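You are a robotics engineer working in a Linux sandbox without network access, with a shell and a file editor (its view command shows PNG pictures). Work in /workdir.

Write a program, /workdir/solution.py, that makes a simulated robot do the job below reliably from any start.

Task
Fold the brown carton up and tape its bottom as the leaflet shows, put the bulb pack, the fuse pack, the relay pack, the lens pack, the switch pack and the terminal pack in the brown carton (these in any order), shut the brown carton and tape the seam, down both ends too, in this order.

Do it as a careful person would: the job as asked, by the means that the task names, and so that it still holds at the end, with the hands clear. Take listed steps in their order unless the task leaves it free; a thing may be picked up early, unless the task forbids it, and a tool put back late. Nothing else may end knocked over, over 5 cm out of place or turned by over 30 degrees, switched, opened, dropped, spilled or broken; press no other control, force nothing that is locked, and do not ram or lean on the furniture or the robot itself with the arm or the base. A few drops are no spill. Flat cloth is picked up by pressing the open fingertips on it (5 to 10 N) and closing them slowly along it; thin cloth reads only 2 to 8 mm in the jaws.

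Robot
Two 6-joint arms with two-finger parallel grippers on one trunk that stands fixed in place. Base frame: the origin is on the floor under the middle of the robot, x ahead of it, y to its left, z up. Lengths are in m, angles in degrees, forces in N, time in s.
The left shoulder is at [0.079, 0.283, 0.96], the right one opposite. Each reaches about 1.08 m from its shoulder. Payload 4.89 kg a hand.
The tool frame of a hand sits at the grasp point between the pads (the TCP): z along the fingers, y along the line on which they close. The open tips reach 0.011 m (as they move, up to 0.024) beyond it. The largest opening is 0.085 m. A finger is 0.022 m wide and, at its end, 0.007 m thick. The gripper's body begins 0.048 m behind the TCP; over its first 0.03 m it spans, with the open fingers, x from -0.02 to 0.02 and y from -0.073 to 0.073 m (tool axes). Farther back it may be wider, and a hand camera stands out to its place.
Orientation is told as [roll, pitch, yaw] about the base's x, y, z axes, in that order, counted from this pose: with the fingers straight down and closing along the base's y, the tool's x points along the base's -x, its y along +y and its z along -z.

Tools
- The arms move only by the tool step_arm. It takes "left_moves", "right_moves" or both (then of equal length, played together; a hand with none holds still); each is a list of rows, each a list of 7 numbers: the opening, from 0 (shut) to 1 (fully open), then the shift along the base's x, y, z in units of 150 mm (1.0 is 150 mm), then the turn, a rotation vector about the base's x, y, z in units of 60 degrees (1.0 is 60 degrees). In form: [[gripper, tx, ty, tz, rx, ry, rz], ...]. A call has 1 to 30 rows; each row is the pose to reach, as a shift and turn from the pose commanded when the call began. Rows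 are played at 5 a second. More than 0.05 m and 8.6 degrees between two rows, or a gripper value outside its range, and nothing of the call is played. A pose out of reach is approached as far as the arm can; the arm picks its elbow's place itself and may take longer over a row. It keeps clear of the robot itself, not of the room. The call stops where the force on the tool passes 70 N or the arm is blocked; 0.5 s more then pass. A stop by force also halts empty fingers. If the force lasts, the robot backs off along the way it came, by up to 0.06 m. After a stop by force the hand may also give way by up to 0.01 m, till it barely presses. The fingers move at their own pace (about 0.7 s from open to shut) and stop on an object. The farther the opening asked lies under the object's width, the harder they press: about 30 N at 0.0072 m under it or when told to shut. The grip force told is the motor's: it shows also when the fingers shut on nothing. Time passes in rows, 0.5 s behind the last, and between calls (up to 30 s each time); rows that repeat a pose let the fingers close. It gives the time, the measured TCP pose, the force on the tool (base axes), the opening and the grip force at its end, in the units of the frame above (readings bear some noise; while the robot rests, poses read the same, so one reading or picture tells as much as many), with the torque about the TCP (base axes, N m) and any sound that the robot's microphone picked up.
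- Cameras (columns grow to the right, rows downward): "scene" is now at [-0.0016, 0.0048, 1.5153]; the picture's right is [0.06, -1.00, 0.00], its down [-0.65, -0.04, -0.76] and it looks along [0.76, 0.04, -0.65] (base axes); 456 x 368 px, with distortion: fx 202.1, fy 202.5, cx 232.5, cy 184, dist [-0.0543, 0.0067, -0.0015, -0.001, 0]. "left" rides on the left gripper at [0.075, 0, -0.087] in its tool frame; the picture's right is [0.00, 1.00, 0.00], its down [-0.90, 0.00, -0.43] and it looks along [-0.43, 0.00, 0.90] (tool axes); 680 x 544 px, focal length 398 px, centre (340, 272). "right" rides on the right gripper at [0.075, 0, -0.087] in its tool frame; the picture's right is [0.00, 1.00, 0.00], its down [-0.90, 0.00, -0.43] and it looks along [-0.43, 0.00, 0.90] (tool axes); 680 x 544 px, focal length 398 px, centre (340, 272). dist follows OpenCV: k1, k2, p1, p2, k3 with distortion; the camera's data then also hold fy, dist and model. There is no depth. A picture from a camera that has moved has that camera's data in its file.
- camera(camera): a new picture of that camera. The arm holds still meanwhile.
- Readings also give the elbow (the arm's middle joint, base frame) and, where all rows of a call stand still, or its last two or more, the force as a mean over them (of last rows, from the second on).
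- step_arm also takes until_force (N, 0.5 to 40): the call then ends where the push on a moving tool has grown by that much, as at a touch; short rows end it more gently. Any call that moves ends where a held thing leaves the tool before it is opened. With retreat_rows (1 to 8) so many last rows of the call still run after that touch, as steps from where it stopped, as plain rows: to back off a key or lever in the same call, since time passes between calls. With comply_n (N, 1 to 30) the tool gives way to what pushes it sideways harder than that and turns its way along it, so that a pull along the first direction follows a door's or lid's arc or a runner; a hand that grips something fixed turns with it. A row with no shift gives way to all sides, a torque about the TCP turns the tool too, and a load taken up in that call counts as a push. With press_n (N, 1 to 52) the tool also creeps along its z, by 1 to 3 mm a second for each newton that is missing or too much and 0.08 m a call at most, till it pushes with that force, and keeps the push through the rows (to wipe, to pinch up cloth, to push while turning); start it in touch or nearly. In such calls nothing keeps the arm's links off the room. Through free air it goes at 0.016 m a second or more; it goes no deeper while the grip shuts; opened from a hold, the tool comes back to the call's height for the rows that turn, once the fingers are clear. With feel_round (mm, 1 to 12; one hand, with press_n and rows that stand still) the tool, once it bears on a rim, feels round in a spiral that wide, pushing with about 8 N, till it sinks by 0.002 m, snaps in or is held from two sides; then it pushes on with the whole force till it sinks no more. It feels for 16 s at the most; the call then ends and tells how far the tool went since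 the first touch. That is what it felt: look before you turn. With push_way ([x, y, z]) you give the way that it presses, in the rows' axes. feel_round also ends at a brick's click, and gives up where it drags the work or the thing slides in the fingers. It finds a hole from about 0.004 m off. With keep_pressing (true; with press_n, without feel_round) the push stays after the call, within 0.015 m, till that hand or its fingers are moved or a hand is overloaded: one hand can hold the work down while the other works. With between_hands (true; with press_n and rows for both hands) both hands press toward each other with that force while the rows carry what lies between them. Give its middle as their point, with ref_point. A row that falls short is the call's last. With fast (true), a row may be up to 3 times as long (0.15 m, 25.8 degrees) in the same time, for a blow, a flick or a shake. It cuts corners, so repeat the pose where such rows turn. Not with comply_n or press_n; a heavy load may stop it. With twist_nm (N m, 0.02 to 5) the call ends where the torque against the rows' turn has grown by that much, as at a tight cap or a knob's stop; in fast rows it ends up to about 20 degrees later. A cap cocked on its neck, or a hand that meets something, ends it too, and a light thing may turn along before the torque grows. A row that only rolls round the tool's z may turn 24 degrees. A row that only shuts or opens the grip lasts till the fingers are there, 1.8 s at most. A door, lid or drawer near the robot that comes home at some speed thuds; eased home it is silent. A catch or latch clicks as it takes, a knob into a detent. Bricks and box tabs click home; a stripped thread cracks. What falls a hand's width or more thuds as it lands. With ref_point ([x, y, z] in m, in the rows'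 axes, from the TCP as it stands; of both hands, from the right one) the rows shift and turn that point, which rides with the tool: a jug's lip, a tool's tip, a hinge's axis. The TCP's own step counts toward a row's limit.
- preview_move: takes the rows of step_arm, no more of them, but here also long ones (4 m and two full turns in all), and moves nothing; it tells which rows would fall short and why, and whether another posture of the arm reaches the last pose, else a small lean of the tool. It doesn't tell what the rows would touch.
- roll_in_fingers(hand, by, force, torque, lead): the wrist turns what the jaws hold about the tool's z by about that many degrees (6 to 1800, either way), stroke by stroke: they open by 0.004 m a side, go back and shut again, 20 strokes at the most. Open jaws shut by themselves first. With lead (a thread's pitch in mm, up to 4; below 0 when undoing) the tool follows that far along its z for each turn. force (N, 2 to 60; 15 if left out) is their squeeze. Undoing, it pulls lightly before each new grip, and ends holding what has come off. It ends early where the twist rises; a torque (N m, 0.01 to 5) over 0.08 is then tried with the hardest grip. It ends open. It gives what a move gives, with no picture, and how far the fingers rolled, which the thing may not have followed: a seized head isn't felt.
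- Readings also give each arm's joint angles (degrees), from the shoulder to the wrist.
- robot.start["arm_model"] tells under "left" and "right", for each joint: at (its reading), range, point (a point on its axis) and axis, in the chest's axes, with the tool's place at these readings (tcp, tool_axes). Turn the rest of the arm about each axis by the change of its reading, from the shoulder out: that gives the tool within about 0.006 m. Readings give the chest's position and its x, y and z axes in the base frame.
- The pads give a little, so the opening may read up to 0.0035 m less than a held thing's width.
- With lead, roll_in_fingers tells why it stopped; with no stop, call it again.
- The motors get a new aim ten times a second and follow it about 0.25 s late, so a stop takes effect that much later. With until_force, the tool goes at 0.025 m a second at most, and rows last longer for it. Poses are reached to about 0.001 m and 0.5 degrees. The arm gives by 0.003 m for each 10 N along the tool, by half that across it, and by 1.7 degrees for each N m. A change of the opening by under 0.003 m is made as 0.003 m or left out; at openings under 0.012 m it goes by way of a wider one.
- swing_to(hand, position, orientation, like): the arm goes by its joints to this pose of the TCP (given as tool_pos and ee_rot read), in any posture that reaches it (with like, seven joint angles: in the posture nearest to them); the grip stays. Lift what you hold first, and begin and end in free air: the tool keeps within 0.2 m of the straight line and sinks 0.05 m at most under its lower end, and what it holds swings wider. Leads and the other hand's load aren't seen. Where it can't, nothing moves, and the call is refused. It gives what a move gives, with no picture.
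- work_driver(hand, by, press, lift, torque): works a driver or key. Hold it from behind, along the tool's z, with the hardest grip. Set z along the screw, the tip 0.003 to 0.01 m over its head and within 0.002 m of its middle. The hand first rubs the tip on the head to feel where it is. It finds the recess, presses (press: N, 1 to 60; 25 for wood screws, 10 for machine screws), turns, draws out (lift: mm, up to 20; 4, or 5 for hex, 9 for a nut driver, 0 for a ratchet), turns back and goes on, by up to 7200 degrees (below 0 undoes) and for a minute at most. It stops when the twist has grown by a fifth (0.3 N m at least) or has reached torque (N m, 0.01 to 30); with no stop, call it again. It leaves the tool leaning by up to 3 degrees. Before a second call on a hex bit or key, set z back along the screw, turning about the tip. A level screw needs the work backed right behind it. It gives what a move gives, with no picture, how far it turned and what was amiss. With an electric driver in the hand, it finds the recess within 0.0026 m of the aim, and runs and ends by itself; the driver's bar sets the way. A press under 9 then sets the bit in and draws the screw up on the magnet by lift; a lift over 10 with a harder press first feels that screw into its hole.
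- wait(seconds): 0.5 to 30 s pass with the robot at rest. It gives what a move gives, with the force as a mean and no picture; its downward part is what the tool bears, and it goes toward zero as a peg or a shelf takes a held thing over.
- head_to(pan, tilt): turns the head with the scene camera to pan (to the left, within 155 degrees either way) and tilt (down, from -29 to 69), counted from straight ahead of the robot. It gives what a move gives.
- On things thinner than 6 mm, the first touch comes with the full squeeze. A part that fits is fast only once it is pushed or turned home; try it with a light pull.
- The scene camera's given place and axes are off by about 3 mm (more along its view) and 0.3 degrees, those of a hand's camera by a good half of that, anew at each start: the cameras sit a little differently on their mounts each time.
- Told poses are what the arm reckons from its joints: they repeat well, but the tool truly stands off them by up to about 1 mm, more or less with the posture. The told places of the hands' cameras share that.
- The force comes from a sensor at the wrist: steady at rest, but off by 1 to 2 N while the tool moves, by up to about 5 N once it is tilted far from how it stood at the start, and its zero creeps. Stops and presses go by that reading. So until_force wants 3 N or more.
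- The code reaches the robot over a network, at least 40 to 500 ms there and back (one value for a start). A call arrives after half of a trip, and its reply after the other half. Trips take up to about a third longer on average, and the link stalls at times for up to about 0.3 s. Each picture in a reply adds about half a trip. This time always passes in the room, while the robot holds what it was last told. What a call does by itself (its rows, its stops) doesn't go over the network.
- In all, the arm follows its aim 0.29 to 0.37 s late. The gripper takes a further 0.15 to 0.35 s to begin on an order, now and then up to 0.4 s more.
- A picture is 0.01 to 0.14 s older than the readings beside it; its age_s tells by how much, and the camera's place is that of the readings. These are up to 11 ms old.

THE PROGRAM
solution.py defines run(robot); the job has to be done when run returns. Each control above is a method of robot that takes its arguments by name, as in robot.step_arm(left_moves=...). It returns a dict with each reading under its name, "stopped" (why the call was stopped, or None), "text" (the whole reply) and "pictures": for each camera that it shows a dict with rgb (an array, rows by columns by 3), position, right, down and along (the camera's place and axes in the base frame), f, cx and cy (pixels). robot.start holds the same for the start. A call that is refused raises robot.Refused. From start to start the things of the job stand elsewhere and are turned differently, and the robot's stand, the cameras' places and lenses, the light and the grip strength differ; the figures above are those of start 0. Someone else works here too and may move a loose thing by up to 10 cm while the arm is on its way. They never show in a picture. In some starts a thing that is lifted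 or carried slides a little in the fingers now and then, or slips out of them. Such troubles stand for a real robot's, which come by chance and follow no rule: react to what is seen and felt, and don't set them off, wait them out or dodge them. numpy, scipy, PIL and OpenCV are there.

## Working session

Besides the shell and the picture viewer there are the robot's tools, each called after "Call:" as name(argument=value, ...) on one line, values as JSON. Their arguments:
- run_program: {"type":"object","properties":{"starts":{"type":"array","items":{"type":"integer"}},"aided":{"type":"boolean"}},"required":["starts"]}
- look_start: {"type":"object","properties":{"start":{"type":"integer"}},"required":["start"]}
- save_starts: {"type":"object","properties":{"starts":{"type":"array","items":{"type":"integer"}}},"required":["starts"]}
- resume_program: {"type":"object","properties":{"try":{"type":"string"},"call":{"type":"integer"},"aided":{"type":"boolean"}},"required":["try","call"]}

Start 0 reads:
clock: 0.0
left_tool_pos: [0.7064, 0.3743, 1.0026]
left_ee_rot: [0.0, 0.0, 0.0]
left_force: [0.0, 0.0, 0.0]
left_moment: [0.0, 0.0, 0.0]
left_gripper_width: 0.0851
left_gripper_force: 0.0
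left_joint angles: [-7.9, 21.8, 0.0, 84.5, 106.3, 90.0, -7.9]
left_elbow: [0.2169, 0.435, 1.355]
right_tool_pos: [0.5804, -0.208, 0.9681]
right_ee_rot: [0.0, 0.0, 0.0]
right_force: [0.0, 0.0, 0.0]
right_moment: [0.0, 0.0, 0.0]
right_gripper_width: 0.0851
right_gripper_force: 0.0
right_joint angles: [8.4, 12.2, 0.0, 102.7, 115.0, 90.0, 8.4]
right_elbow: [0.1478, -0.4, 1.375]
chest position: [0.0, -0.0, 0.9602]
chest axes: [[1.0, 0.0, 0.0], [0.0, 1.0, 0.0], [0.0, 0.0, 1.0]]
head pan, tilt: [3.3, 40.7]
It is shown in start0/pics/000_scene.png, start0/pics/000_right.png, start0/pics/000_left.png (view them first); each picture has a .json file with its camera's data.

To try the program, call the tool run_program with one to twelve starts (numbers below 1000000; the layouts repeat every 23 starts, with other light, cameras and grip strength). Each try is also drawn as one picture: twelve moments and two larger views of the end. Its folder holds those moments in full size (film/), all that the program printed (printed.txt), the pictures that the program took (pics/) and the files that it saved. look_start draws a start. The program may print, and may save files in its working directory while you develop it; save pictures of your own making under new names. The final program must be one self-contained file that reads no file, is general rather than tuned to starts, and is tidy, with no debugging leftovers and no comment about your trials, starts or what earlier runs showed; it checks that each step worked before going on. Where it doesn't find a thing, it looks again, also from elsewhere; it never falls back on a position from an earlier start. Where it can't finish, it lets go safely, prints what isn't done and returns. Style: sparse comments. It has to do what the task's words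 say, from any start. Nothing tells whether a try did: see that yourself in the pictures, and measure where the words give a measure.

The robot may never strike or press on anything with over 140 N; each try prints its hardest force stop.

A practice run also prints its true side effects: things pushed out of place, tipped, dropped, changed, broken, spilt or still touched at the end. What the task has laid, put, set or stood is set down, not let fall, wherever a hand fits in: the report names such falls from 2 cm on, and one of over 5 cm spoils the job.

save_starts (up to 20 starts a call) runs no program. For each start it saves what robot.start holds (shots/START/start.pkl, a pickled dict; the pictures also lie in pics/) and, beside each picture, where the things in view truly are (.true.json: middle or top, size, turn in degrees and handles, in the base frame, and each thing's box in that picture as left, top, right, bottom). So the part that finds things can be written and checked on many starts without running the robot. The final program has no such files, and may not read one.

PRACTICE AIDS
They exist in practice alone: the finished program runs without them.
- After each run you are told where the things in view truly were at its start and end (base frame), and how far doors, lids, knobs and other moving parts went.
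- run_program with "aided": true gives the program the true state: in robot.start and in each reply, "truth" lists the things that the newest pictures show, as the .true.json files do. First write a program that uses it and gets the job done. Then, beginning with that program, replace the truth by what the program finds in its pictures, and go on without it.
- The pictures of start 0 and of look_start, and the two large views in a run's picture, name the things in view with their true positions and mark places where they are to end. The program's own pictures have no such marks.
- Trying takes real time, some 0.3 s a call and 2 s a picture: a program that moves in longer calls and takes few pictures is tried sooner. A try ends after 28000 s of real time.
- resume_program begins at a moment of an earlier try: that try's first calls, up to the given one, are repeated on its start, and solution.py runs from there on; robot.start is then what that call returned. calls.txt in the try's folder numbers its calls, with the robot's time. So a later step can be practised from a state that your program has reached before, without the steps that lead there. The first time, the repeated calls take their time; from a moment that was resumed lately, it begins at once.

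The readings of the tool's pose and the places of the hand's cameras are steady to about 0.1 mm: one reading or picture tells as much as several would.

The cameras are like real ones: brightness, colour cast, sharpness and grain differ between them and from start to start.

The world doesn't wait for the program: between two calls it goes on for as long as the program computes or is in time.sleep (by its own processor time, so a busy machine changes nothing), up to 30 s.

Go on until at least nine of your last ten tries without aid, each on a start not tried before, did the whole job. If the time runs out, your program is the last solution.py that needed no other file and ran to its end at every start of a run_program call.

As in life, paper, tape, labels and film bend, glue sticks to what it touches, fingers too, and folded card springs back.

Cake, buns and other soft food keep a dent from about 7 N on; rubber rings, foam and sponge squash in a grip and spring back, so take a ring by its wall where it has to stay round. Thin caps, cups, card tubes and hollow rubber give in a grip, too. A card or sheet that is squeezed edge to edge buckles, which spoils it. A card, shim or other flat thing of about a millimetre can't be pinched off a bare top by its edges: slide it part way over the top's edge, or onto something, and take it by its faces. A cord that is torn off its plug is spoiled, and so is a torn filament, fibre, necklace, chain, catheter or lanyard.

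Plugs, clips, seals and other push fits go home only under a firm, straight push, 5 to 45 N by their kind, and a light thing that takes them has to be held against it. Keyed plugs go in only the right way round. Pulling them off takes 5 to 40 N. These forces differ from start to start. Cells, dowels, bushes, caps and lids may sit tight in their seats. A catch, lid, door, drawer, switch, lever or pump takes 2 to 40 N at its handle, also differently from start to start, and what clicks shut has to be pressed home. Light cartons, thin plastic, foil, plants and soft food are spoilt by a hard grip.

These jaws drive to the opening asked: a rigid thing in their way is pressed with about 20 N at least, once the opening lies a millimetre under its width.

```bash
cd /workdir && ls -laR . | head -50 && cat start0/pics/*.json; nproc; free -g; python3 -V
```

```text
.:
total 16
drwxr-xr-x  4 agent agent 4096 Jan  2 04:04 .
drwxr-xr-x 22 root  root  4096 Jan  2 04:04 ..
drwxr-xr-x  2 agent agent 4096 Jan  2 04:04 pics
drwxr-xr-x  3 agent agent 4096 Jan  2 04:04 start0

./pics:
total 8
drwxr-xr-x 2 agent agent 4096 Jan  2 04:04 .
drwxr-xr-x 4 agent agent 4096 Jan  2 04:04 ..

./start0:
total 12
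drwxr-xr-x 3 agent agent 4096 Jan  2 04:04 .
drwxr-xr-x 4 agent agent 4096 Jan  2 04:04 ..
drwxr-xr-x 2 agent agent 4096 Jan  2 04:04 pics

./start0/pics:
total 1272
drwxr-xr-x 2 agent agent   4096 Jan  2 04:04 .
drwxr-xr-x 3 agent agent   4096 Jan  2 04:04 ..
-rw-r--r-- 1 agent agent    193 Jan  1  1970 000_left.json
-rw-r--r-- 1 agent agent 545580 Jan  1  1970 000_left.png
-rw-r--r-- 1 agent agent    195 Jan  1  1970 000_right.json
-rw-r--r-- 1 agent agent 450200 Jan  1  1970 000_right.png
-rw-r--r-- 1 agent agent    276 Jan  1  1970 000_scene.json
-rw-r--r-- 1 agent agent 280210 Jan  1  1970 000_scene.png
{"position": [0.6316, 0.3738, 1.09], "right": [-0.0007, 1.0, 0.0012], "down": [0.9027, 0.0001, 0.4302], "along": [0.4302, 0.0014, -0.9027], "f": 398.4, "cx": 340.0, "cy": 272.0, "age_s": 0.031}{"position": [0.5054, -0.2084, 1.055], "right": [-0.0007, 1.0, 0.0011], "down": [0.9026, 0.0002, 0.4304], "along": [0.4304, 0.0013, -0.9026], "f": 398.4, "cx": 340.0, "cy": 272.0, "age_s": 0.023}{"position": [-0.0016, 0.0048, 1.5153], "right": [0.0568, -0.9984, 0.0], "down": [-0.6511, -0.037, -0.7581], "along": [0.7568, 0.043, -0.6522], "f": 202.1, "cx": 232.5, "cy": 184.0, "fy": 202.5, "dist": [-0.0543, 0.0067, -0.0015, -0.001, 0], "model": "radial", "age_s": 0.038}2
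               total        used        free      shared  buff/cache   available
Mem:               3           0           3           0           0           3
Swap:              0           0           0
Python 3.13.15
```

View /workdir/start0/pics/000_scene.png

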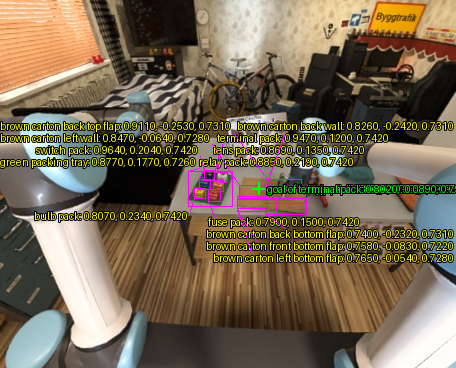

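View /workdir/start0/pics/000_left.png

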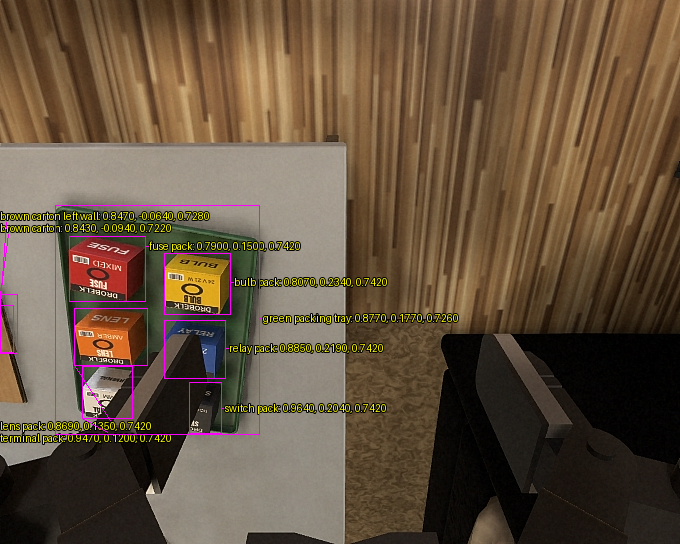

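View /workdir/start0/pics/000_right.png

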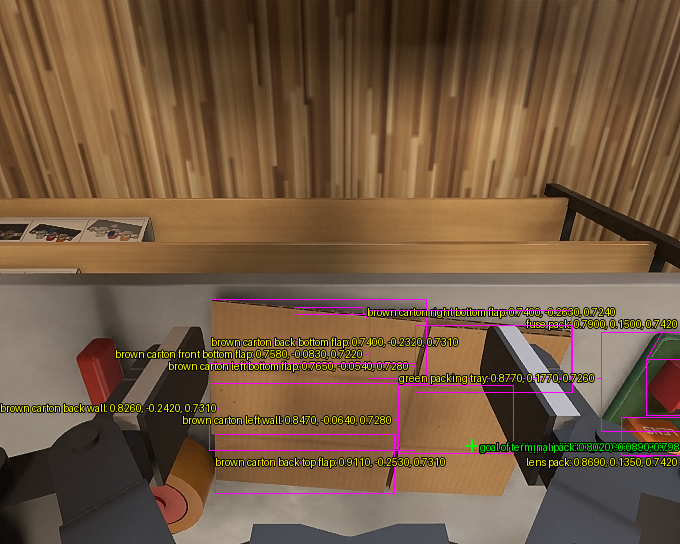

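Call:
save_starts(starts=[0,1,2,3,4,5,6,7,8,9,10,11,12,13,14,15,16,17,18,19])

```text
shots/0: start.pkl, pics/000_scene.true.json, pics/000_right.true.json, pics/000_left.true.json
shots/1: start.pkl, pics/000_scene.true.json, pics/000_right.true.json, pics/000_left.true.json
shots/2: start.pkl, pics/000_scene.true.json, pics/000_right.true.json, pics/000_left.true.json
shots/3: start.pkl, pics/000_scene.true.json, pics/000_right.true.json, pics/000_left.true.json
shots/4: start.pkl, pics/000_scene.true.json, pics/000_right.true.json, pics/000_left.true.json
shots/5: start.pkl, pics/000_scene.true.json, pics/000_right.true.json, pics/000_left.true.json
shots/6: start.pkl, pics/000_scene.true.json, pics/000_right.true.json, pics/000_left.true.json
shots/7: start.pkl, pics/000_scene.true.json, pics/000_right.true.json, pics/000_left.true.json
shots/8: start.pkl, pics/000_scene.true.json, pics/000_right.true.json, pics/000_left.true.json
shots/9: start.pkl, pics/000_scene.true.json, pics/000_right.true.json, pics/000_left.true.json
shots/10: start.pkl, pics/000_scene.true.json, pics/000_right.true.json, pics/000_left.true.json
shots/11: start.pkl, pics/000_scene.true.json, pics/000_right.true.json, pics/000_left.true.json
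shots/12: start.pkl, pics/000_scene.true.json, pics/000_right.true.json, pics/000_left.true.json
shots/13: start.pkl, pics/000_scene.true.json, pics/000_right.true.json, pics/000_left.true.json
shots/14: start.pkl, pics/000_scene.true.json, pics/000_right.true.json, pics/000_left.true.json
shots/15: start.pkl, pics/000_scene.true.json, pics/000_right.true.json, pics/000_left.true.json
shots/16: start.pkl, pics/000_scene.true.json, pics/000_right.true.json, pics/000_left.true.json
shots/17: start.pkl, pics/000_scene.true.json, pics/000_right.true.json, pics/000_left.true.json
shots/18: start.pkl, pics/000_scene.true.json, pics/000_right.true.json, pics/000_left.true.json
shots/19: start.pkl, pics/000_scene.true.json, pics/000_right.true.json, pics/000_left.true.json
```

Call:
look_start(start=1)

```text
clock: 0.0
left_tool_pos: [0.5659, 0.2523, 1.0021]
left_ee_rot: [0.0, 0.0, 0.0]
left_force: [0.0, 0.0, 0.0]
left_moment: [0.0, 0.0, 0.0]
left_gripper_width: 0.0853
left_gripper_force: 0.1
left_joint angles: [3.8, 6.6, 0.0, 104.0, 110.6, 90.0, 3.7]
left_elbow: [0.1081, 0.4099, 1.382]
right_tool_pos: [0.702, -0.2596, 0.9931]
right_ee_rot: [0.0, 0.0, 0.0]
right_force: [0.0, 0.0, 0.0]
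right_moment: [0.0, 0.0, 0.0]
right_gripper_width: 0.0853
right_gripper_force: 0.1
right_joint angles: [2.4, 24.0, 0.0, 82.8, 106.8, 90.0, 2.4]
right_elbow: [0.232, -0.4061, 1.3481]
chest position: [0.0, -0.0001, 0.9599]
chest axes: [[1.0, -0.0002, 0.0], [0.0002, 1.0, 0.0], [0.0, 0.0, 1.0]]
head pan, tilt: [-5.8, 45.5]
pictures: runs/002_start1/pics/000_scene.png, runs/002_start1/pics/000_right.png, runs/002_start1/pics/000_left.png
```

```bash
cd /workdir && ls shots/0 shots/0/pics; cat shots/0/pics/000_scene.true.json; echo; python3 -c "
import pickle
d=pickle.load(open('shots/0/start.pkl','rb'))
for k,v in d.items():
    if k=='pictures':
        for c in v: print(c,{a:(b if a!='rgb' else b.shape) for a,b in v[c].items()})
    else: print(k,':',v)
"
```

```text
shots/0:
pics
start.pkl

shots/0/pics:
000_left.json
000_left.png
000_left.true.json
000_right.json
000_right.png
000_right.true.json
000_scene.json
000_scene.png
000_scene.true.json
{"time_s": 0.0, "things": [{"name": "brown carton", "centre": [0.843, -0.094, 0.722], "size": [0.21, 0.096, 0.004], "yaw": -97.0, "tilt": 0, "foot_top_z": [0.72, 0.723]}, {"name": "bulb pack", "centre": [0.807, 0.234, 0.742], "size": [0.052, 0.042, 0.036], "yaw": -99.0, "tilt": 0, "foot_top_z": [0.724, 0.76], "box": [194, 188, 205, 198]}, {"name": "brown carton inside", "top": [0.802, -0.089, 0.798], "size": [0.198, 0.138], "yaw": -97.0}, {"name": "fuse pack", "centre": [0.79, 0.15, 0.742], "size": [0.052, 0.042, 0.036], "yaw": -104.0, "tilt": 0, "foot_top_z": [0.724, 0.76], "box": [208, 189, 220, 201]}, {"name": "relay pack", "centre": [0.885, 0.219, 0.742], "size": [0.052, 0.042, 0.036], "yaw": -100.0, "tilt": 0, "foot_top_z": [0.724, 0.76], "box": [199, 179, 210, 189]}, {"name": "lens pack", "centre": [0.869, 0.135, 0.742], "size":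 [0.052, 0.042, 0.036], "yaw": -97.0, "tilt": 0, "foot_top_z": [0.724, 0.76], "box": [213, 180, 223, 191]}, {"name": "switch pack", "centre": [0.964, 0.204, 0.742], "size": [0.052, 0.042, 0.036], "yaw": -103.0, "tilt": 0, "foot_top_z": [0.724, 0.76], "box": [204, 170, 214, 180]}, {"name": "terminal pack", "centre": [0.947, 0.12, 0.742], "size": [0.052, 0.042, 0.036], "yaw": -101.0, "tilt": 0, "foot_top_z": [0.724, 0.76], "box": [217, 172, 227, 182]}, {"name": "brown carton back bottom flap", "centre": [0.74, -0.232, 0.731], "handles": [[0.706, -0.263, 0.731]], "moves": "turns", "axis": [-0.12, -0.99, 0.0], "pivot": [0.778, -0.237, 0.731], "now": 0.0, "shut_open": [90.0, 0.0], "box": [265, 198, 306, 214]}, {"name": "brown carton right bottom flap", "centre": [0.74, -0.263, 0.724], "handles": [[0.714, -0.235, 0.724]], "moves": "turns", "axis": [0.12, 0.99, -0.03], "pivot": [0.778, -0.267, 0.724], "now": -0.0, "shut_open": [90.0, 0.0]}, {"name": "brown carton front bottom flap", "centre": [0.758, -0.083, 0.722], "handles": [[0.732, -0.046, 0.722]], "moves": "turns", "axis": [0.12, 0.99, 0.0], "pivot": [0.796, -0.088, 0.722], "now": 0.0, "shut_open": [90.0, 0.0], "box": [237, 199, 276, 211]}, {"name": "brown carton left bottom flap", "centre": [0.765, -0.054, 0.728], "handles": [[0.733, -0.074, 0.729]], "moves": "turns", "axis": [-0.12, -0.99, 0.03], "pivot": [0.803, -0.058, 0.728], "now": 0.0, "shut_open": [90.0, 0.0], "box": [237, 196, 265, 208]}, {"name": "brown carton back wall", "centre": [0.826, -0.242, 0.731], "moves": "turns", "axis": [-0.99, 0.12, 0.0], "pivot": [0.813, -0.347, 0.729], "now": 178.0, "shut_open": [90.0, 0.0], "box": [265, 187, 305, 203]}, {"name": "green packing tray", "centre": [0.877, 0.177, 0.726], "size": [0.19, 0.26, 0.012], "yaw": -101.0, "tilt":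 0, "foot_top_z": [0.72, 0.732], "box": [188, 171, 232, 206]}, {"name": "brown carton left wall", "centre": [0.847, -0.064, 0.728], "moves": "turns", "axis": [-0.99, 0.12, 0.0], "pivot": [0.838, -0.138, 0.729], "now": 2.0, "shut_open": [90.0, 0.0], "box": [239, 185, 266, 198]}, {"name": "brown carton back top flap", "centre": [0.911, -0.253, 0.731], "handles": [[0.941, -0.256, 0.731]], "moves": "turns", "axis": [0.12, 0.99, 0.0], "pivot": [0.873, -0.248, 0.731], "now": 0.0, "shut_open": [90.0, 0.0], "box": [267, 179, 301, 190]}]}
stopped : None
text : clock: 0.0
left_tool_pos: [0.7064, 0.3743, 1.0026]
left_ee_rot: [0.0, 0.0, 0.0]
left_force: [0.0, 0.0, 0.0]
left_moment: [0.0, 0.0, 0.0]
left_gripper_width: 0.0851
left_gripper_force: 0.0
left_joint angles: [-7.9, 21.8, 0.0, 84.5, 106.3, 90.0, -7.9]
left_elbow: [0.2169, 0.435, 1.355]
right_tool_pos: [0.5804, -0.208, 0.9681]
right_ee_rot: [0.0, 0.0, 0.0]
right_force: [0.0, 0.0, 0.0]
right_moment: [0.0, 0.0, 0.0]
right_gripper_width: 0.0851
right_gripper_force: 0.0
right_joint angles: [8.4, 12.2, 0.0, 102.7, 115.0, 90.0, 8.4]
right_elbow: [0.1478, -0.4, 1.375]
chest position: [0.0, -0.0, 0.9602]
chest axes: [[1.0, 0.0, 0.0], [0.0, 1.0, 0.0], [0.0, 0.0, 1.0]]
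head pan, tilt: [3.3, 40.7]
clock : 0.0
left_tool_pos : [0.7064, 0.3743, 1.0026]
left_ee_rot : [0.0, 0.0, 0.0]
left_force : [0.0, 0.0, 0.0]
left_moment : [0.0, 0.0, 0.0]
left_gripper_width : 0.0851
left_gripper_force : 0.0
left_joint angles : [-7.9, 21.8, 0.0, 84.5, 106.3, 90.0, -7.9]
left_elbow : [0.2169, 0.435, 1.355]
right_tool_pos : [0.5804, -0.208, 0.9681]
right_ee_rot : [0.0, 0.0, 0.0]
right_force : [0.0, 0.0, 0.0]
right_moment : [0.0, 0.0, 0.0]
right_gripper_width : 0.0851
right_gripper_force : 0.0
right_joint angles : [8.4, 12.2, 0.0, 102.7, 115.0, 90.0, 8.4]
right_elbow : [0.1478, -0.4, 1.375]
chest position : [0.0, -0.0, 0.9602]
chest axes : [[1.0, 0.0, 0.0], [0.0, 1.0, 0.0], [0.0, 0.0, 1.0]]
head pan, tilt : [3.3, 40.7]
scene {'position': array([-0.0016,  0.0048,  1.5153]), 'right': array([ 0.0568, -0.9984,  0.    ]), 'down': array([-0.6511, -0.037 , -0.7581]), 'along': array([ 0.7568,  0.043 , -0.6522]), 'f': 202.1, 'cx': 232.5, 'cy': 184.0, 'fy': 202.5, 'dist': array([-0.0543,  0.0067, -0.0015, -0.001 ,  0.    ]), 'model': 'radial', 'age_s': 0.038, 'rgb': (368, 456, 3)}
right {'position': array([ 0.5054, -0.2084,  1.055 ]), 'right': array([-7.0e-04,  1.0e+00,  1.1e-03]), 'down': array([9.026e-01, 2.000e-04, 4.304e-01]), 'along': array([ 0.4304,  0.0013, -0.9026]), 'f': 398.4, 'cx': 340.0, 'cy': 272.0, 'age_s': 0.023, 'rgb': (544, 680, 3)}
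left {'position': array([0.6316, 0.3738, 1.09  ]), 'right': array([-7.0e-04,  1.0e+00,  1.2e-03]), 'down': array([9.027e-01, 1.000e-04, 4.302e-01]), 'along': array([ 0.4302,  0.0014, -0.9027]), 'f': 398.4, 'cx': 340.0, 'cy': 272.0, 'age_s': 0.031, 'rgb': (544, 680, 3)}
arm_model : {'left': {'at': [-7.88, 21.8, 0.0, 84.5, 106.3, 90.0, -7.88], 'range': [[-170.0, 170.0], [-95.0, 112.0], [0.0, 0.0], [2.0, 164.0], [-66.0, 273.0], [-170.0, 170.0], [-175.0, 175.0]], 'point': [[0.06, 0.42, 0.0], [0.0789, 0.2833, 0.0], [0.0789, 0.2833, 0.0], [0.2173, 0.4347, 0.3946], [0.59, 0.4863, 0.2845], [0.6074, 0.3605, 0.2845], [0.7065, 0.3742, 0.1845]], 'axis': [[0.0, 0.0, -1.0], [-0.1371, 0.9906, 0.0], [0.0, 0.0, 0.0], [-0.1371, 0.9906, 0.0], [0.1371, -0.9906, 0.0], [0.9906, 0.1371, -0.0001], [0.0001, 0.0, 1.0]], 'slides': [False, False, False, False, False, False, False], 'tcp': [0.7065, 0.3742, 0.0425], 'tool_axes': [[-1.0, 0.0, 0.0001], [0.0, 1.0, 0.0], [-0.0001, 0.0, -1.0]]}, 'right': {'at': [8.36, 12.24, 0.0, 102.73, 114.99, 89.99, 8.36], 'range': [[-170.0, 170.0], [-95.0, 112.0], [0.0, 0.0], [2.0, 164.0], [-66.0, 273.0], [-170.0, 170.0], [-175.0, 175.0]], 'point': [[0.06, -0.42, 0.0], [0.0399, -0.2835, 0.0], [0.0399, -0.2835, 0.0], [0.1482, -0.4, 0.4153], [0.4997, -0.3483, 0.2498], [0.4813, -0.2227, 0.2498], [0.5803, -0.2081, 0.1499]], 'axis': [[0.0, 0.0, 1.0], [-0.1453, 0.9894, 0.0], [0.0, 0.0, 0.0], [-0.1453, 0.9894, 0.0], [0.1453, -0.9894, 0.0], [-0.9894, -0.1453, -0.0004], [0.0003, 0.0002, -1.0]], 'slides': [False, False, False, False, False, False, False], 'tcp': [0.5803, -0.2081, 0.0078], 'tool_axes': [[-1.0, 0.0, -0.0003], [0.0, 1.0, 0.0002], [0.0003, 0.0002, -1.0]]}}
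```

View /workdir/runs/002_start1/pics/000_right.png

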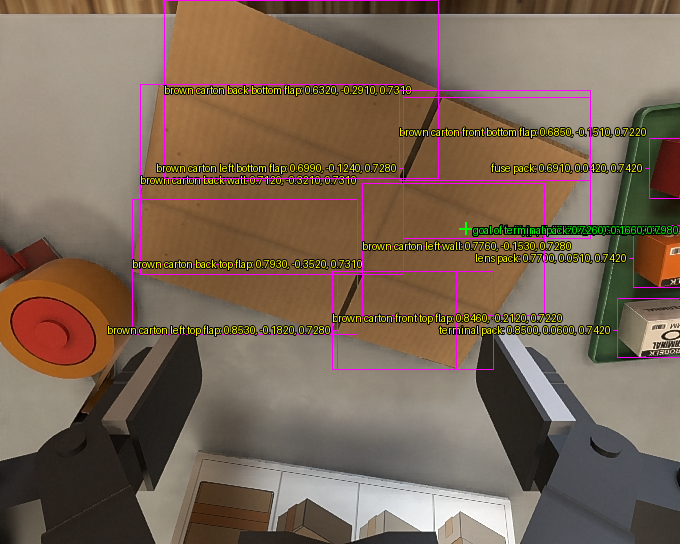

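```bash
cd /workdir && cat > tools_dump.py <<'E'
import json,glob
for s in range(20):
    th={}
    for f in glob.glob(f'shots/{s}/pics/*.true.json'):
        for t in json.load(open(f))['things']: th[t['name']]=t
    c=th.get('brown carton'); tr=th.get('green packing tray'); i=th.get('brown carton inside')
    print(s,c and (c['centre'],c['size'],c['yaw']), tr and (tr['centre'],tr['yaw']), i and (i['top'],i['size']), th['bulb pack']['size'] if 'bulb pack' in th else None, [n for n in th if 'carton' not in n and 'pack' not in n])
E
python3 tools_dump.py
python3 -c "
from PIL import Image
import numpy as np,pickle
ims=[pickle.load(open(f'shots/{s}/start.pkl','rb'))['pictures']['scene']['rgb'] for s in range(20)]
W=np.vstack([np.hstack(ims[r*4:r*4+4]) for r in range(5)])
Image.fromarray(W).save('pics/scenes.png')
"
```

```text
0 ([0.843, -0.094, 0.722], [0.21, 0.096, 0.004], -97.0) ([0.877, 0.177, 0.726], -101.0) ([0.802, -0.089, 0.798], [0.198, 0.138]) [0.052, 0.042, 0.036] []
1 ([0.765, -0.181, 0.722], [0.21, 0.096, 0.004], -111.0) None ([0.726, -0.166, 0.798], [0.198, 0.138]) [0.052, 0.042, 0.036] []
2 ([0.855, -0.265, 0.722], [0.21, 0.096, 0.004], -90.0) None ([0.813, -0.265, 0.798], [0.198, 0.138]) [0.052, 0.042, 0.036] []
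3 None ([0.804, 0.115, 0.726], -85.0) ([0.761, -0.135, 0.798], [0.198, 0.138]) [0.052, 0.042, 0.036] []
4 None None ([0.811, -0.128, 0.798], [0.198, 0.138]) [0.052, 0.042, 0.036] ['red tape gun']
5 ([0.771, -0.18, 0.722], [0.21, 0.096, 0.004], -92.0) ([0.751, 0.105, 0.726], 165.0) ([0.729, -0.179, 0.798], [0.198, 0.138]) [0.052, 0.042, 0.036] []
6 ([0.851, -0.299, 0.722], [0.21, 0.096, 0.004], -97.0) ([0.879, 0.01, 0.726], 117.0) ([0.809, -0.294, 0.798], [0.198, 0.138]) [0.052, 0.042, 0.036] []
7 ([0.85, -0.121, 0.722], [0.21, 0.096, 0.004], -97.0) None ([0.808, -0.116, 0.798], [0.198, 0.138]) [0.052, 0.042, 0.036] []
8 ([0.812, -0.126, 0.722], [0.21, 0.096, 0.004], -96.0) ([0.75, 0.143, 0.726], 7.0) ([0.77, -0.121, 0.798], [0.198, 0.138]) [0.052, 0.042, 0.036] []
9 ([0.842, -0.146, 0.722], [0.21, 0.096, 0.004], -91.0) None ([0.8, -0.146, 0.798], [0.198, 0.138]) [0.052, 0.042, 0.036] []
10 ([0.811, -0.139, 0.722], [0.21, 0.096, 0.004], -114.0) ([0.77, 0.164, 0.726], 170.0) ([0.773, -0.122, 0.798], [0.198, 0.138]) [0.052, 0.042, 0.036] []
11 ([0.718, -0.211, 0.722], [0.21, 0.096, 0.004], -78.0) ([0.712, 0.103, 0.726], 165.0) ([0.677, -0.22, 0.798], [0.198, 0.138]) [0.052, 0.042, 0.036] []
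12 ([0.713, -0.254, 0.722], [0.21, 0.096, 0.004], -86.0) None ([0.672, -0.257, 0.798], [0.198, 0.138]) [0.052, 0.042, 0.036] []
13 ([0.768, -0.079, 0.722], [0.21, 0.096, 0.004], -45.0) ([0.827, 0.232, 0.726], -106.0) ([0.738, -0.109, 0.798], [0.198, 0.138]) [0.052, 0.042, 0.036] []
14 ([0.865, -0.181, 0.722], [0.21, 0.096, 0.004], -83.0) None ([0.823, -0.186, 0.798], [0.198, 0.138]) [0.052, 0.042, 0.036] []
15 ([0.766, -0.128, 0.722], [0.21, 0.096, 0.004], -93.0) ([0.787, 0.121, 0.726], 98.0) ([0.724, -0.126, 0.798], [0.198, 0.138]) [0.052, 0.042, 0.036] []
16 ([0.868, -0.229, 0.722], [0.21, 0.096, 0.004], -97.0) ([0.877, 0.041, 0.726], 85.0) ([0.826, -0.223, 0.798], [0.198, 0.138]) [0.052, 0.042, 0.036] []
17 None ([0.893, 0.065, 0.726], -35.0) ([0.813, -0.215, 0.798], [0.198, 0.138]) [0.052, 0.042, 0.036] []
18 None ([0.808, 0.112, 0.726], 5.0) ([0.745, -0.147, 0.798], [0.198, 0.138]) [0.052, 0.042, 0.036] []
19 ([0.824, -0.176, 0.722], [0.21, 0.096, 0.004], -102.0) ([0.826, 0.073, 0.726], -101.0) ([0.783, -0.167, 0.798], [0.198, 0.138]) [0.052, 0.042, 0.036] []
```

View /workdir/pics/scenes.png

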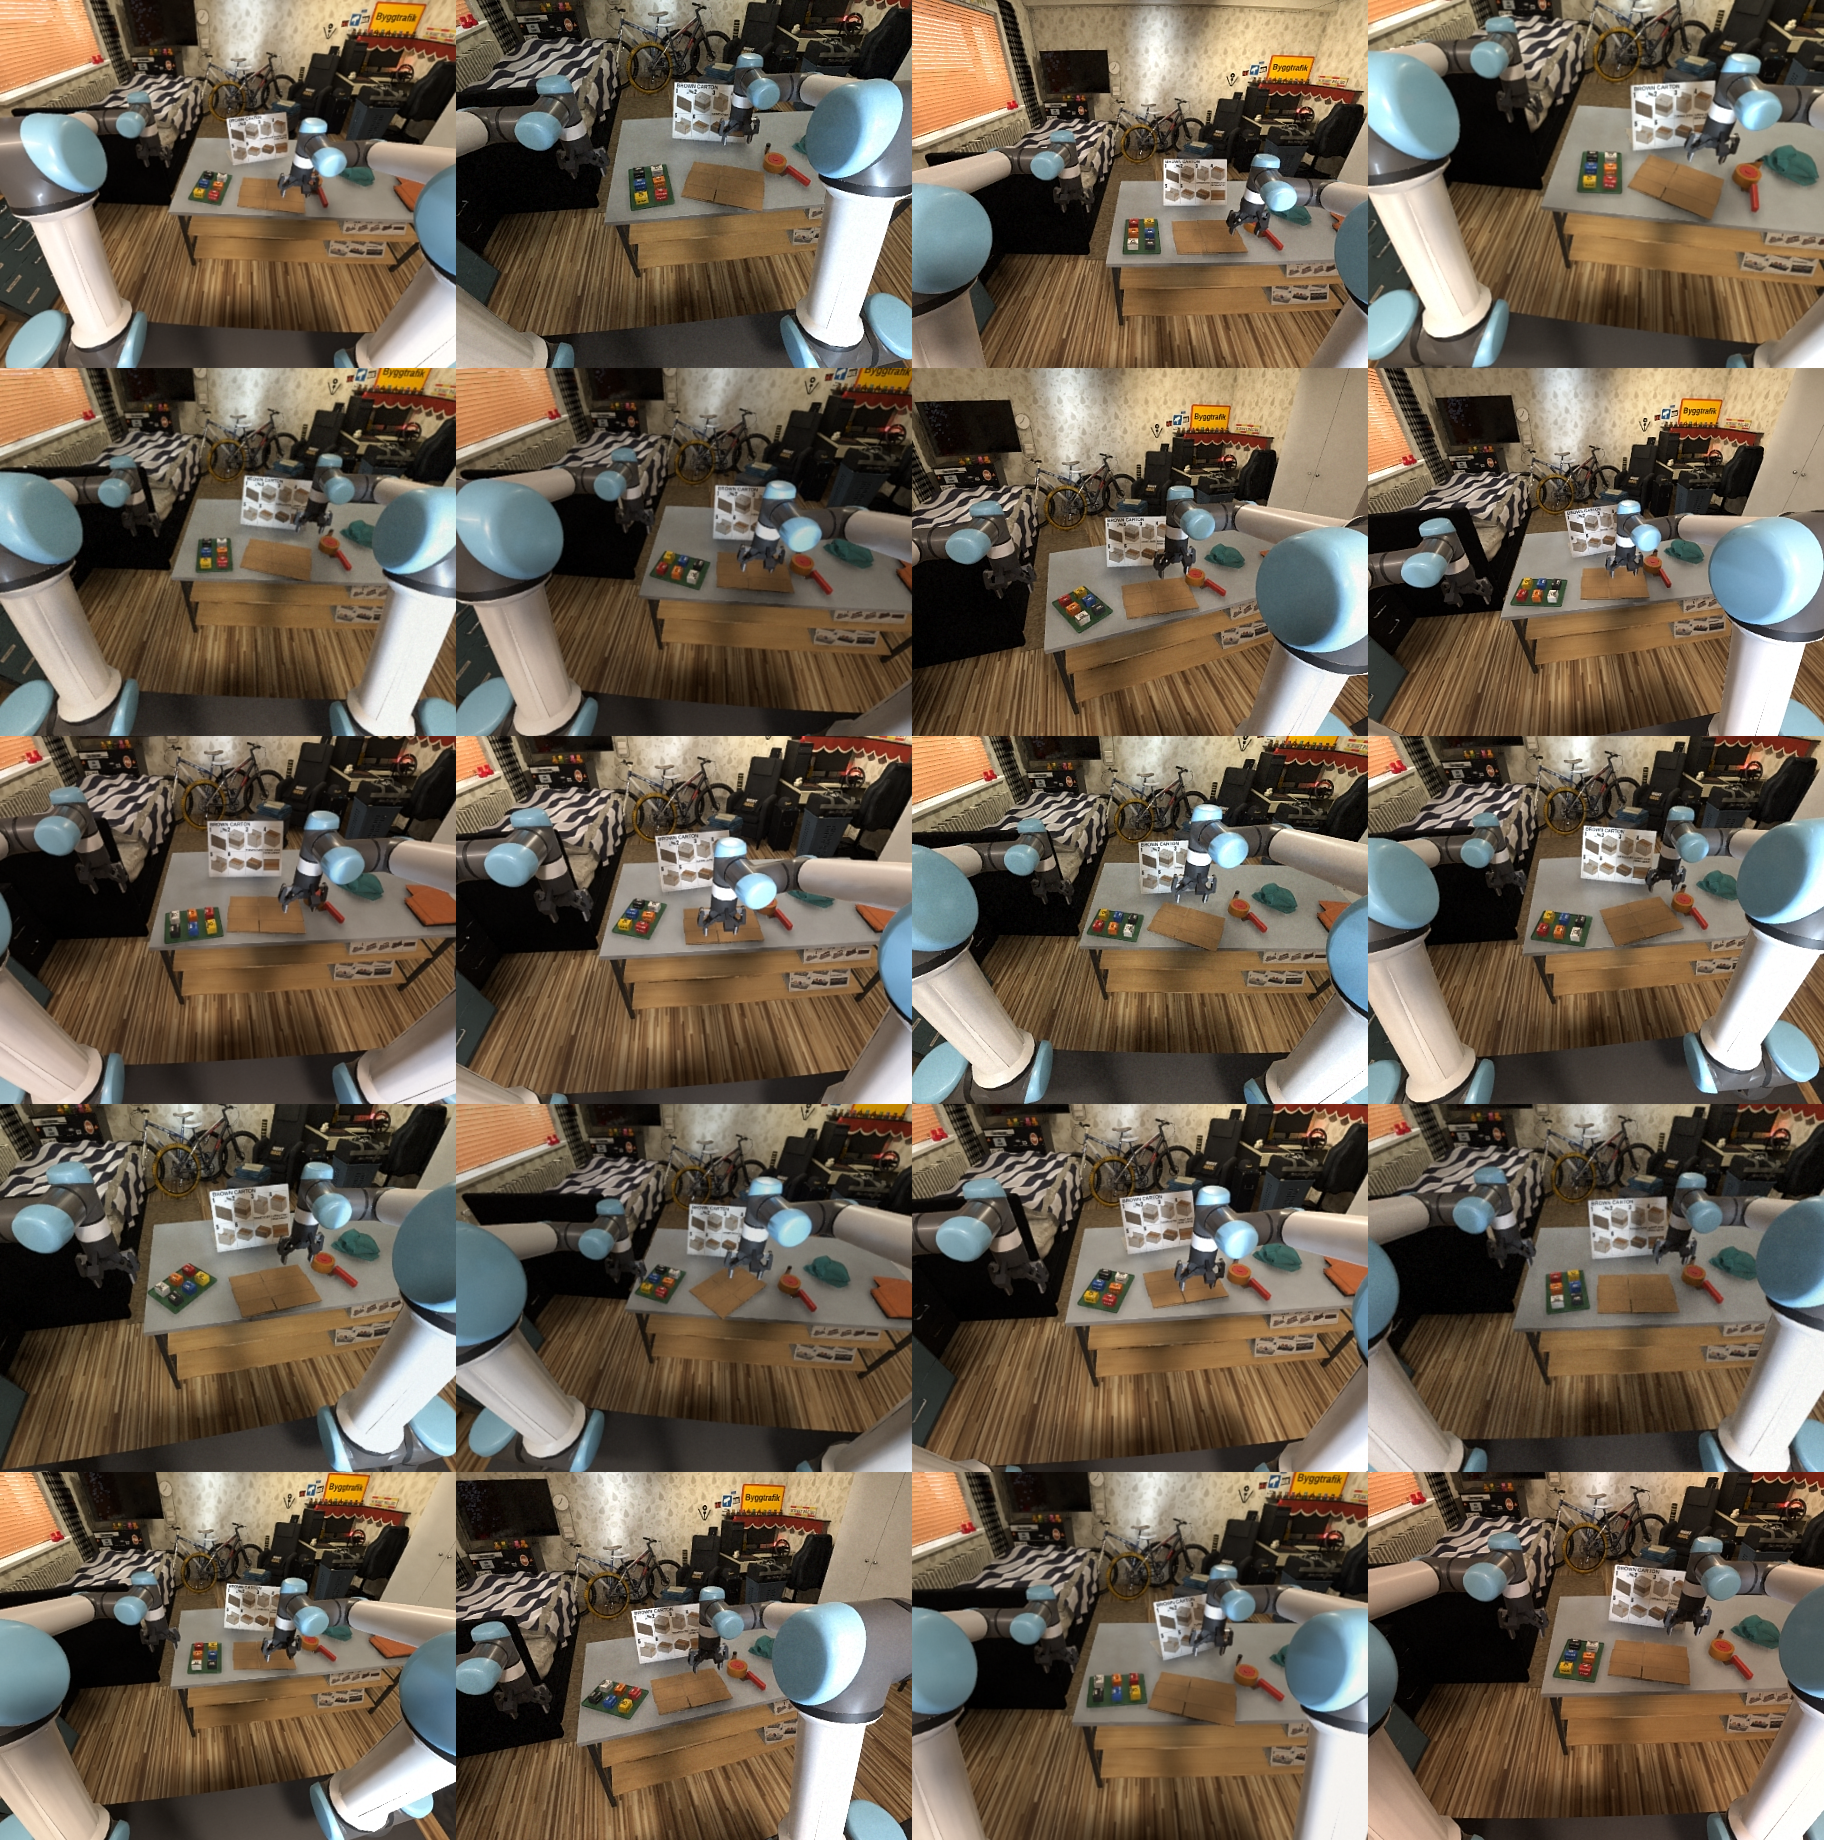

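```bash
mkdir -p /workdir/dev && cd /workdir/dev && cat > base.py <<'E'
import math
import numpy as np
import cv2
from scipy.spatial.transform import Rotation as Rot

DOWN = np.diag([-1.0, 1.0, -1.0])
EX, EY, EZ = np.eye(3)


def vec(*a):
    return np.array(a, float)


def unit(v):
    return np.asarray(v, float) / np.linalg.norm(v)


def turn(axis, deg):
    return Rot.from_rotvec(unit(axis) * math.radians(deg)).as_matrix()


def rpy(r, p, y):
    return Rot.from_euler('xyz', [r, p, y], degrees=True).as_matrix() @ DOWN


def to_rpy(R):
    return Rot.from_matrix(R @ DOWN.T).as_euler('xyz', degrees=True)


def frame(z, y):
    z = unit(z)
    y = unit(np.asarray(y, float) - z * np.dot(y, z))
    return np.column_stack([np.cross(y, z), y, z])


def rotvec(R):
    return Rot.from_matrix(R).as_rotvec()


class Bot:
    def __init__(s, robot):
        s.r = robot
        s.last = robot.start
        s.cmd = {h: s.pose(h) for h in ('left', 'right')}
        s.grip = {h: min(1.0, robot.start[h + '_gripper_width'] / 0.085) for h in ('left', 'right')}

    def pose(s, h):
        return np.array(s.last[h + '_tool_pos'], float), rpy(*s.last[h + '_ee_rot'])

    def force(s, h):
        return np.array(s.last[h + '_force'], float)

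    def path(s, h, way, step, ang):
        p0, R0 = s.cmd[h]
        g0 = s.grip[h]
        out = []
        for w in way:
            p1 = p0 if w[0] is None else np.array(w[0], float)
            R1 = R0 if len(w) < 2 or w[1] is None else w[1]
            g1 = g0 if len(w) < 3 or w[2] is None else w[2]
            rv = rotvec(R1 @ R0.T)
            n = max(1, math.ceil(np.linalg.norm(p1 - p0) / step - 1e-6), math.ceil(math.degrees(np.linalg.norm(rv)) / ang - 1e-6))
            for i in range(1, n + 1):
                out.append((p0 + (p1 - p0) * i / n, Rot.from_rotvec(rv * i / n).as_matrix() @ R0, g1))
            p0, R0, g0 = p1, R1, g1
        return out

    def play(s, paths, **kw):
        n = max(len(v) for v in paths.values())
        paths = {h: v + [v[-1]] * (n - len(v)) for h, v in paths.items()}
        for a in range(0, n, 30):
            args = {}
            for h, v in paths.items():
                p0, R0 = s.cmd[h]
                args[h + '_moves'] = [[float(g)] + [float(x) for x in (p - p0) / 0.15] + [float(x) for x in np.degrees(rotvec(R @ R0.T)) / 60] for p, R, g in v[a:a + 30]]
            s.last = s.r.step_arm(**args, **kw)
            for h, v in paths.items():
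                p, R, g = v[a:a + 30][-1]
                s.cmd[h], s.grip[h] = (p, R), g
            if s.last['stopped'] or kw:
                for h in paths:
                    s.cmd[h] = s.pose(h)
            if s.last['stopped']:
                break
        return s.last

    def go(s, h, *way, step=0.04, ang=8, **kw):
        return s.play({h: s.path(h, way, step, ang)}, **kw)

    def both(s, left, right, step=0.04, ang=8, **kw):
        return s.play({'left': s.path('left', left, step, ang), 'right': s.path('right', right, step, ang)}, **kw)

    def look(s, cam):
        r = s.r.camera(camera=cam)
        s.shot = r
        return r['pictures'][cam]
E
cat > e1.py <<'E'

def run(robot):
    b = Bot(robot)
    r = b.go('right', ((0.70, -0.15, 1.05), rpy(0, 0, 0)))
    print(r['text']); print(r.keys(), r['pictures'].keys())
    r = b.go('right', ((0.85, -0.12, 0.98), rpy(0, -35, 0)))
    print(r['text'])
    b.look('right')
    print(b.shot['text'])
    print(b.shot.get('truth'))
    r = b.go('right', ((0.93, -0.12, 0.93), rpy(0, -40, 0)))
    b.look('right')
    r = b.go('right', ((0.80, -0.45, 0.95), rpy(0, 20, 0)))
    b.look('right')
    print(b.shot.get('truth'))
    r = b.go('right', ((0.80, -0.15, 1.0), rpy(0, 20, 0)))
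    b.look('right')
    print(b.shot.get('truth'))
    print(robot.head_to(pan=-10, tilt=45)['text'])
    print(dir(robot))
E
cat base.py e1.py > ../solution.py
```

```text
(no output)
```

Call:
run_program(starts=[0], aided=true)

```text
start 0: the program ran to its end; ended at 12 s after 10 calls; force stops 0; side effects: none; picture: runs/003_start0/film.png
truly, at the start (base frame, m): brown carton middle [0.843, -0.094, 0.722], turned -97.0 degrees; bulb pack middle [0.807, 0.234, 0.742], turned -99.0 degrees; brown carton inside top [0.802, -0.089, 0.798], turned -97.0 degrees; fuse pack middle [0.79, 0.15, 0.742], turned -104.0 degrees; relay pack middle [0.885, 0.219, 0.742], turned -100.0 degrees; lens pack middle [0.869, 0.135, 0.742], turned -97.0 degrees; switch pack middle [0.964, 0.204, 0.742], turned -103.0 degrees; terminal pack middle [0.947, 0.12, 0.742], turned -101.0 degrees; brown carton back bottom flap middle [0.74, -0.232, 0.731], turned to 0.0 degrees (shut 90.0, open 0.0); brown carton right bottom flap middle [0.74, -0.263, 0.724], turned to -0.0 degrees (shut 90.0, open 0.0); brown carton front bottom flap middle [0.758, -0.083, 0.722], turned to 0.0 degrees (shut 90.0, open 0.0); brown carton left bottom flap middle [0.765, -0.054, 0.728], turned to 0.0 degrees (shut 90.0, open 0.0); brown carton back wall middle [0.826, -0.242, 0.731], turned to 178.0 degrees (shut 90.0, open 0.0); green packing tray middle [0.877, 0.177, 0.726], turned -101.0 degrees; brown carton left wall middle [0.847, -0.064, 0.728], turned to 2.0 degrees (shut 90.0, open 0.0); brown carton back top flap middle [0.911, -0.253, 0.731], turned to 0.0 degrees (shut 90.0, open 0.0)
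truly, at the end (base frame, m): brown carton middle [0.843, -0.094, 0.722], turned -97.0 degrees; bulb pack middle [0.807, 0.234, 0.742], turned -99.0 degrees; brown carton inside top [0.802, -0.089, 0.798], turned -97.0 degrees; fuse pack middle [0.79, 0.15, 0.742], turned -104.0 degrees; relay pack middle [0.885, 0.219, 0.742], turned -100.0 degrees; lens pack middle [0.869, 0.135, 0.742], turned -97.0 degrees; switch pack middle [0.964, 0.204, 0.742], turned -103.0 degrees; terminal pack middle [0.947, 0.12, 0.742], turned -101.0 degrees; brown carton back wall middle [0.826, -0.242, 0.731], turned to 178.0 degrees (shut 90.0, open 0.0); brown carton back bottom flap middle [0.74, -0.232, 0.731], turned to 0.0 degrees (shut 90.0, open 0.0); brown carton front bottom flap middle [0.758, -0.083, 0.722], turned to 0.0 degrees (shut 90.0, open 0.0); brown carton left wall middle [0.847, -0.064, 0.728], turned to 2.0 degrees (shut 90.0, open 0.0); brown carton left bottom flap middle [0.765, -0.054, 0.728], turned to 0.0 degrees (shut 90.0, open 0.0); brown carton back top flap middle [0.911, -0.253, 0.731], turned to 0.0 degrees (shut 90.0, open 0.0); brown carton front top flap middle [0.929, -0.104, 0.722], turned to 0.0 degrees (shut 90.0, open 0.0); brown carton left top flap middle [0.929, -0.073, 0.728], turned to 0.0 degrees (shut 90.0, open 0.0)
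truly, parts that move: brown carton back bottom flap turns from 90 (shut) to 0 (open) degrees: 0 at the start, 0 to 0 on the way, 0 at the end; brown carton right bottom flap turns from 90 (shut) to 0 (open) degrees: -0 at the start, -0 to -0 on the way, -0 at the end; brown carton front bottom flap turns from 90 (shut) to 0 (open) degrees: 0 at the start, 0 to 0 on the way, 0 at the end; brown carton left bottom flap turns from 90 (shut) to 0 (open) degrees: 0 at the start, 0 to 0 on the way, 0 at the end; brown carton back wall turns from 90 (shut) to 0 (open) degrees: 178 at the start, 178 to 178 on the way, 178 at the end; brown carton left wall turns from 90 (shut) to 0 (open) degrees: 2 at the start, 2 to 2 on the way, 2 at the end; brown carton back top flap turns from 90 (shut) to 0 (open) degrees: 0 at the start, 0 to 0 on the way, 0 at the end; brown carton left top flap turns from 90 (shut) to 0 (open) degrees: 0 at the start, 0 to 0 on the way, 0 at the end
 bottom flap', 'centre': [0.758, -0.083, 0.722], 'handles': [[0.732, -0.046, 0.722]], 'moves': 'turns', 'axis': [0.12, 0.99, 0.0], 'pivot': [0.796, -0.088, 0.722], 'now': 0.0, 'shut_open': [90.0, 0.0]}, {'name': 'brown carton left wall', 'centre': [0.847, -0.064, 0.728], 'moves': 'turns', 'axis': [-0.99, 0.12, 0.0], 'pivot': [0.838, -0.138, 0.729], 'now': 2.0, 'shut_open': [90.0, 0.0]}, {'name': 'brown carton left bottom flap', 'centre': [0.765, -0.054, 0.728], 'handles': [[0.733, -0.074, 0.729]], 'moves': 'turns', 'axis': [-0.12, -0.99, 0.03], 'pivot': [0.803, -0.058, 0.728], 'now': 0.0, 'shut_open': [90.0, 0.0]}, {'name': 'brown carton back top flap', 'centre': [0.911, -0.253, 0.731], 'handles': [[0.941, -0.256, 0.731]], 'moves': 'turns', 'axis': [0.12, 0.99, 0.0], 'pivot': [0.873, -0.248, 0.731], 'now':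 0.0, 'shut_open': [90.0, 0.0]}, {'name': 'brown carton front top flap', 'centre': [0.929, -0.104, 0.722], 'handles': [[0.959, -0.107, 0.722]], 'moves': 'turns', 'axis': [-0.12, -0.99, 0.0], 'pivot': [0.891, -0.099, 0.722], 'now': 0.0, 'shut_open': [90.0, 0.0]}, {'name': 'brown carton left top flap', 'centre': [0.929, -0.073, 0.728], 'handles': [[0.958, -0.077, 0.728]], 'moves': 'turns', 'axis': [0.12, 0.99, -0.03], 'pivot': [0.891, -0.069, 0.728], 'now': 0.0, 'shut_open': [90.0, 0.0]}]
clock: 12.1
left_tool_pos: [0.7064, 0.3739, 1.0026]
left_ee_rot: [0.0, 0.0, 0.0]
left_force: [0.0, 0.0, -0.2]
left_moment: [0.0, -0.03, -0.03]
left_gripper_width: 0.0851
left_gripper_force: 0.0
left_joint angles: [-7.8, 21.8, 0.0, 84.5, 106.3, 90.0, -7.9]
left_elbow: [0.2169, 0.435, 1.355]
right_tool_pos: [0.7989, -0.15, 0.9994]
right_ee_rot: [0.0, 19.8, 0.1]
right_force: [1.4, -0.6, 2.0]
right_moment: [0.09, 0.11, -0.01]
right_gripper_width: 0.0851
right_gripper_force: 0.1
right_joint angles: [9.3, 67.8, 0.0, 1.3, 49.5, 86.9, 8.6]
right_elbow: [0.4471, -0.3498, 1.1209]
chest position: [0.0, -0.0, 0.9602]
chest axes: [[1.0, 0.0, 0.0], [0.0, 1.0, 0.0], [0.0, 0.0, 1.0]]
head pan, tilt: [-9.9, 44.9]
['Refused', '__class__', '__copy__', '__deepcopy__', '__delattr__', '__dict__', '__dir__', '__doc__', '__eq__', '__firstlineno__', '__format__', '__ge__', '__getattr__', '__getattribute__', '__getstate__', '__gt__', '__hash__', '__init__', '__init_subclass__', '__le__', '__lt__', '__module__', '__ne__', '__new__', '__reduce__', '__reduce_ex__', '__repr__', '__setattr__', '__sizeof__', '__static_attributes__', '__str__', '__subclasshook__', '__weakref__', '_answer', '_n', 'start']
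```

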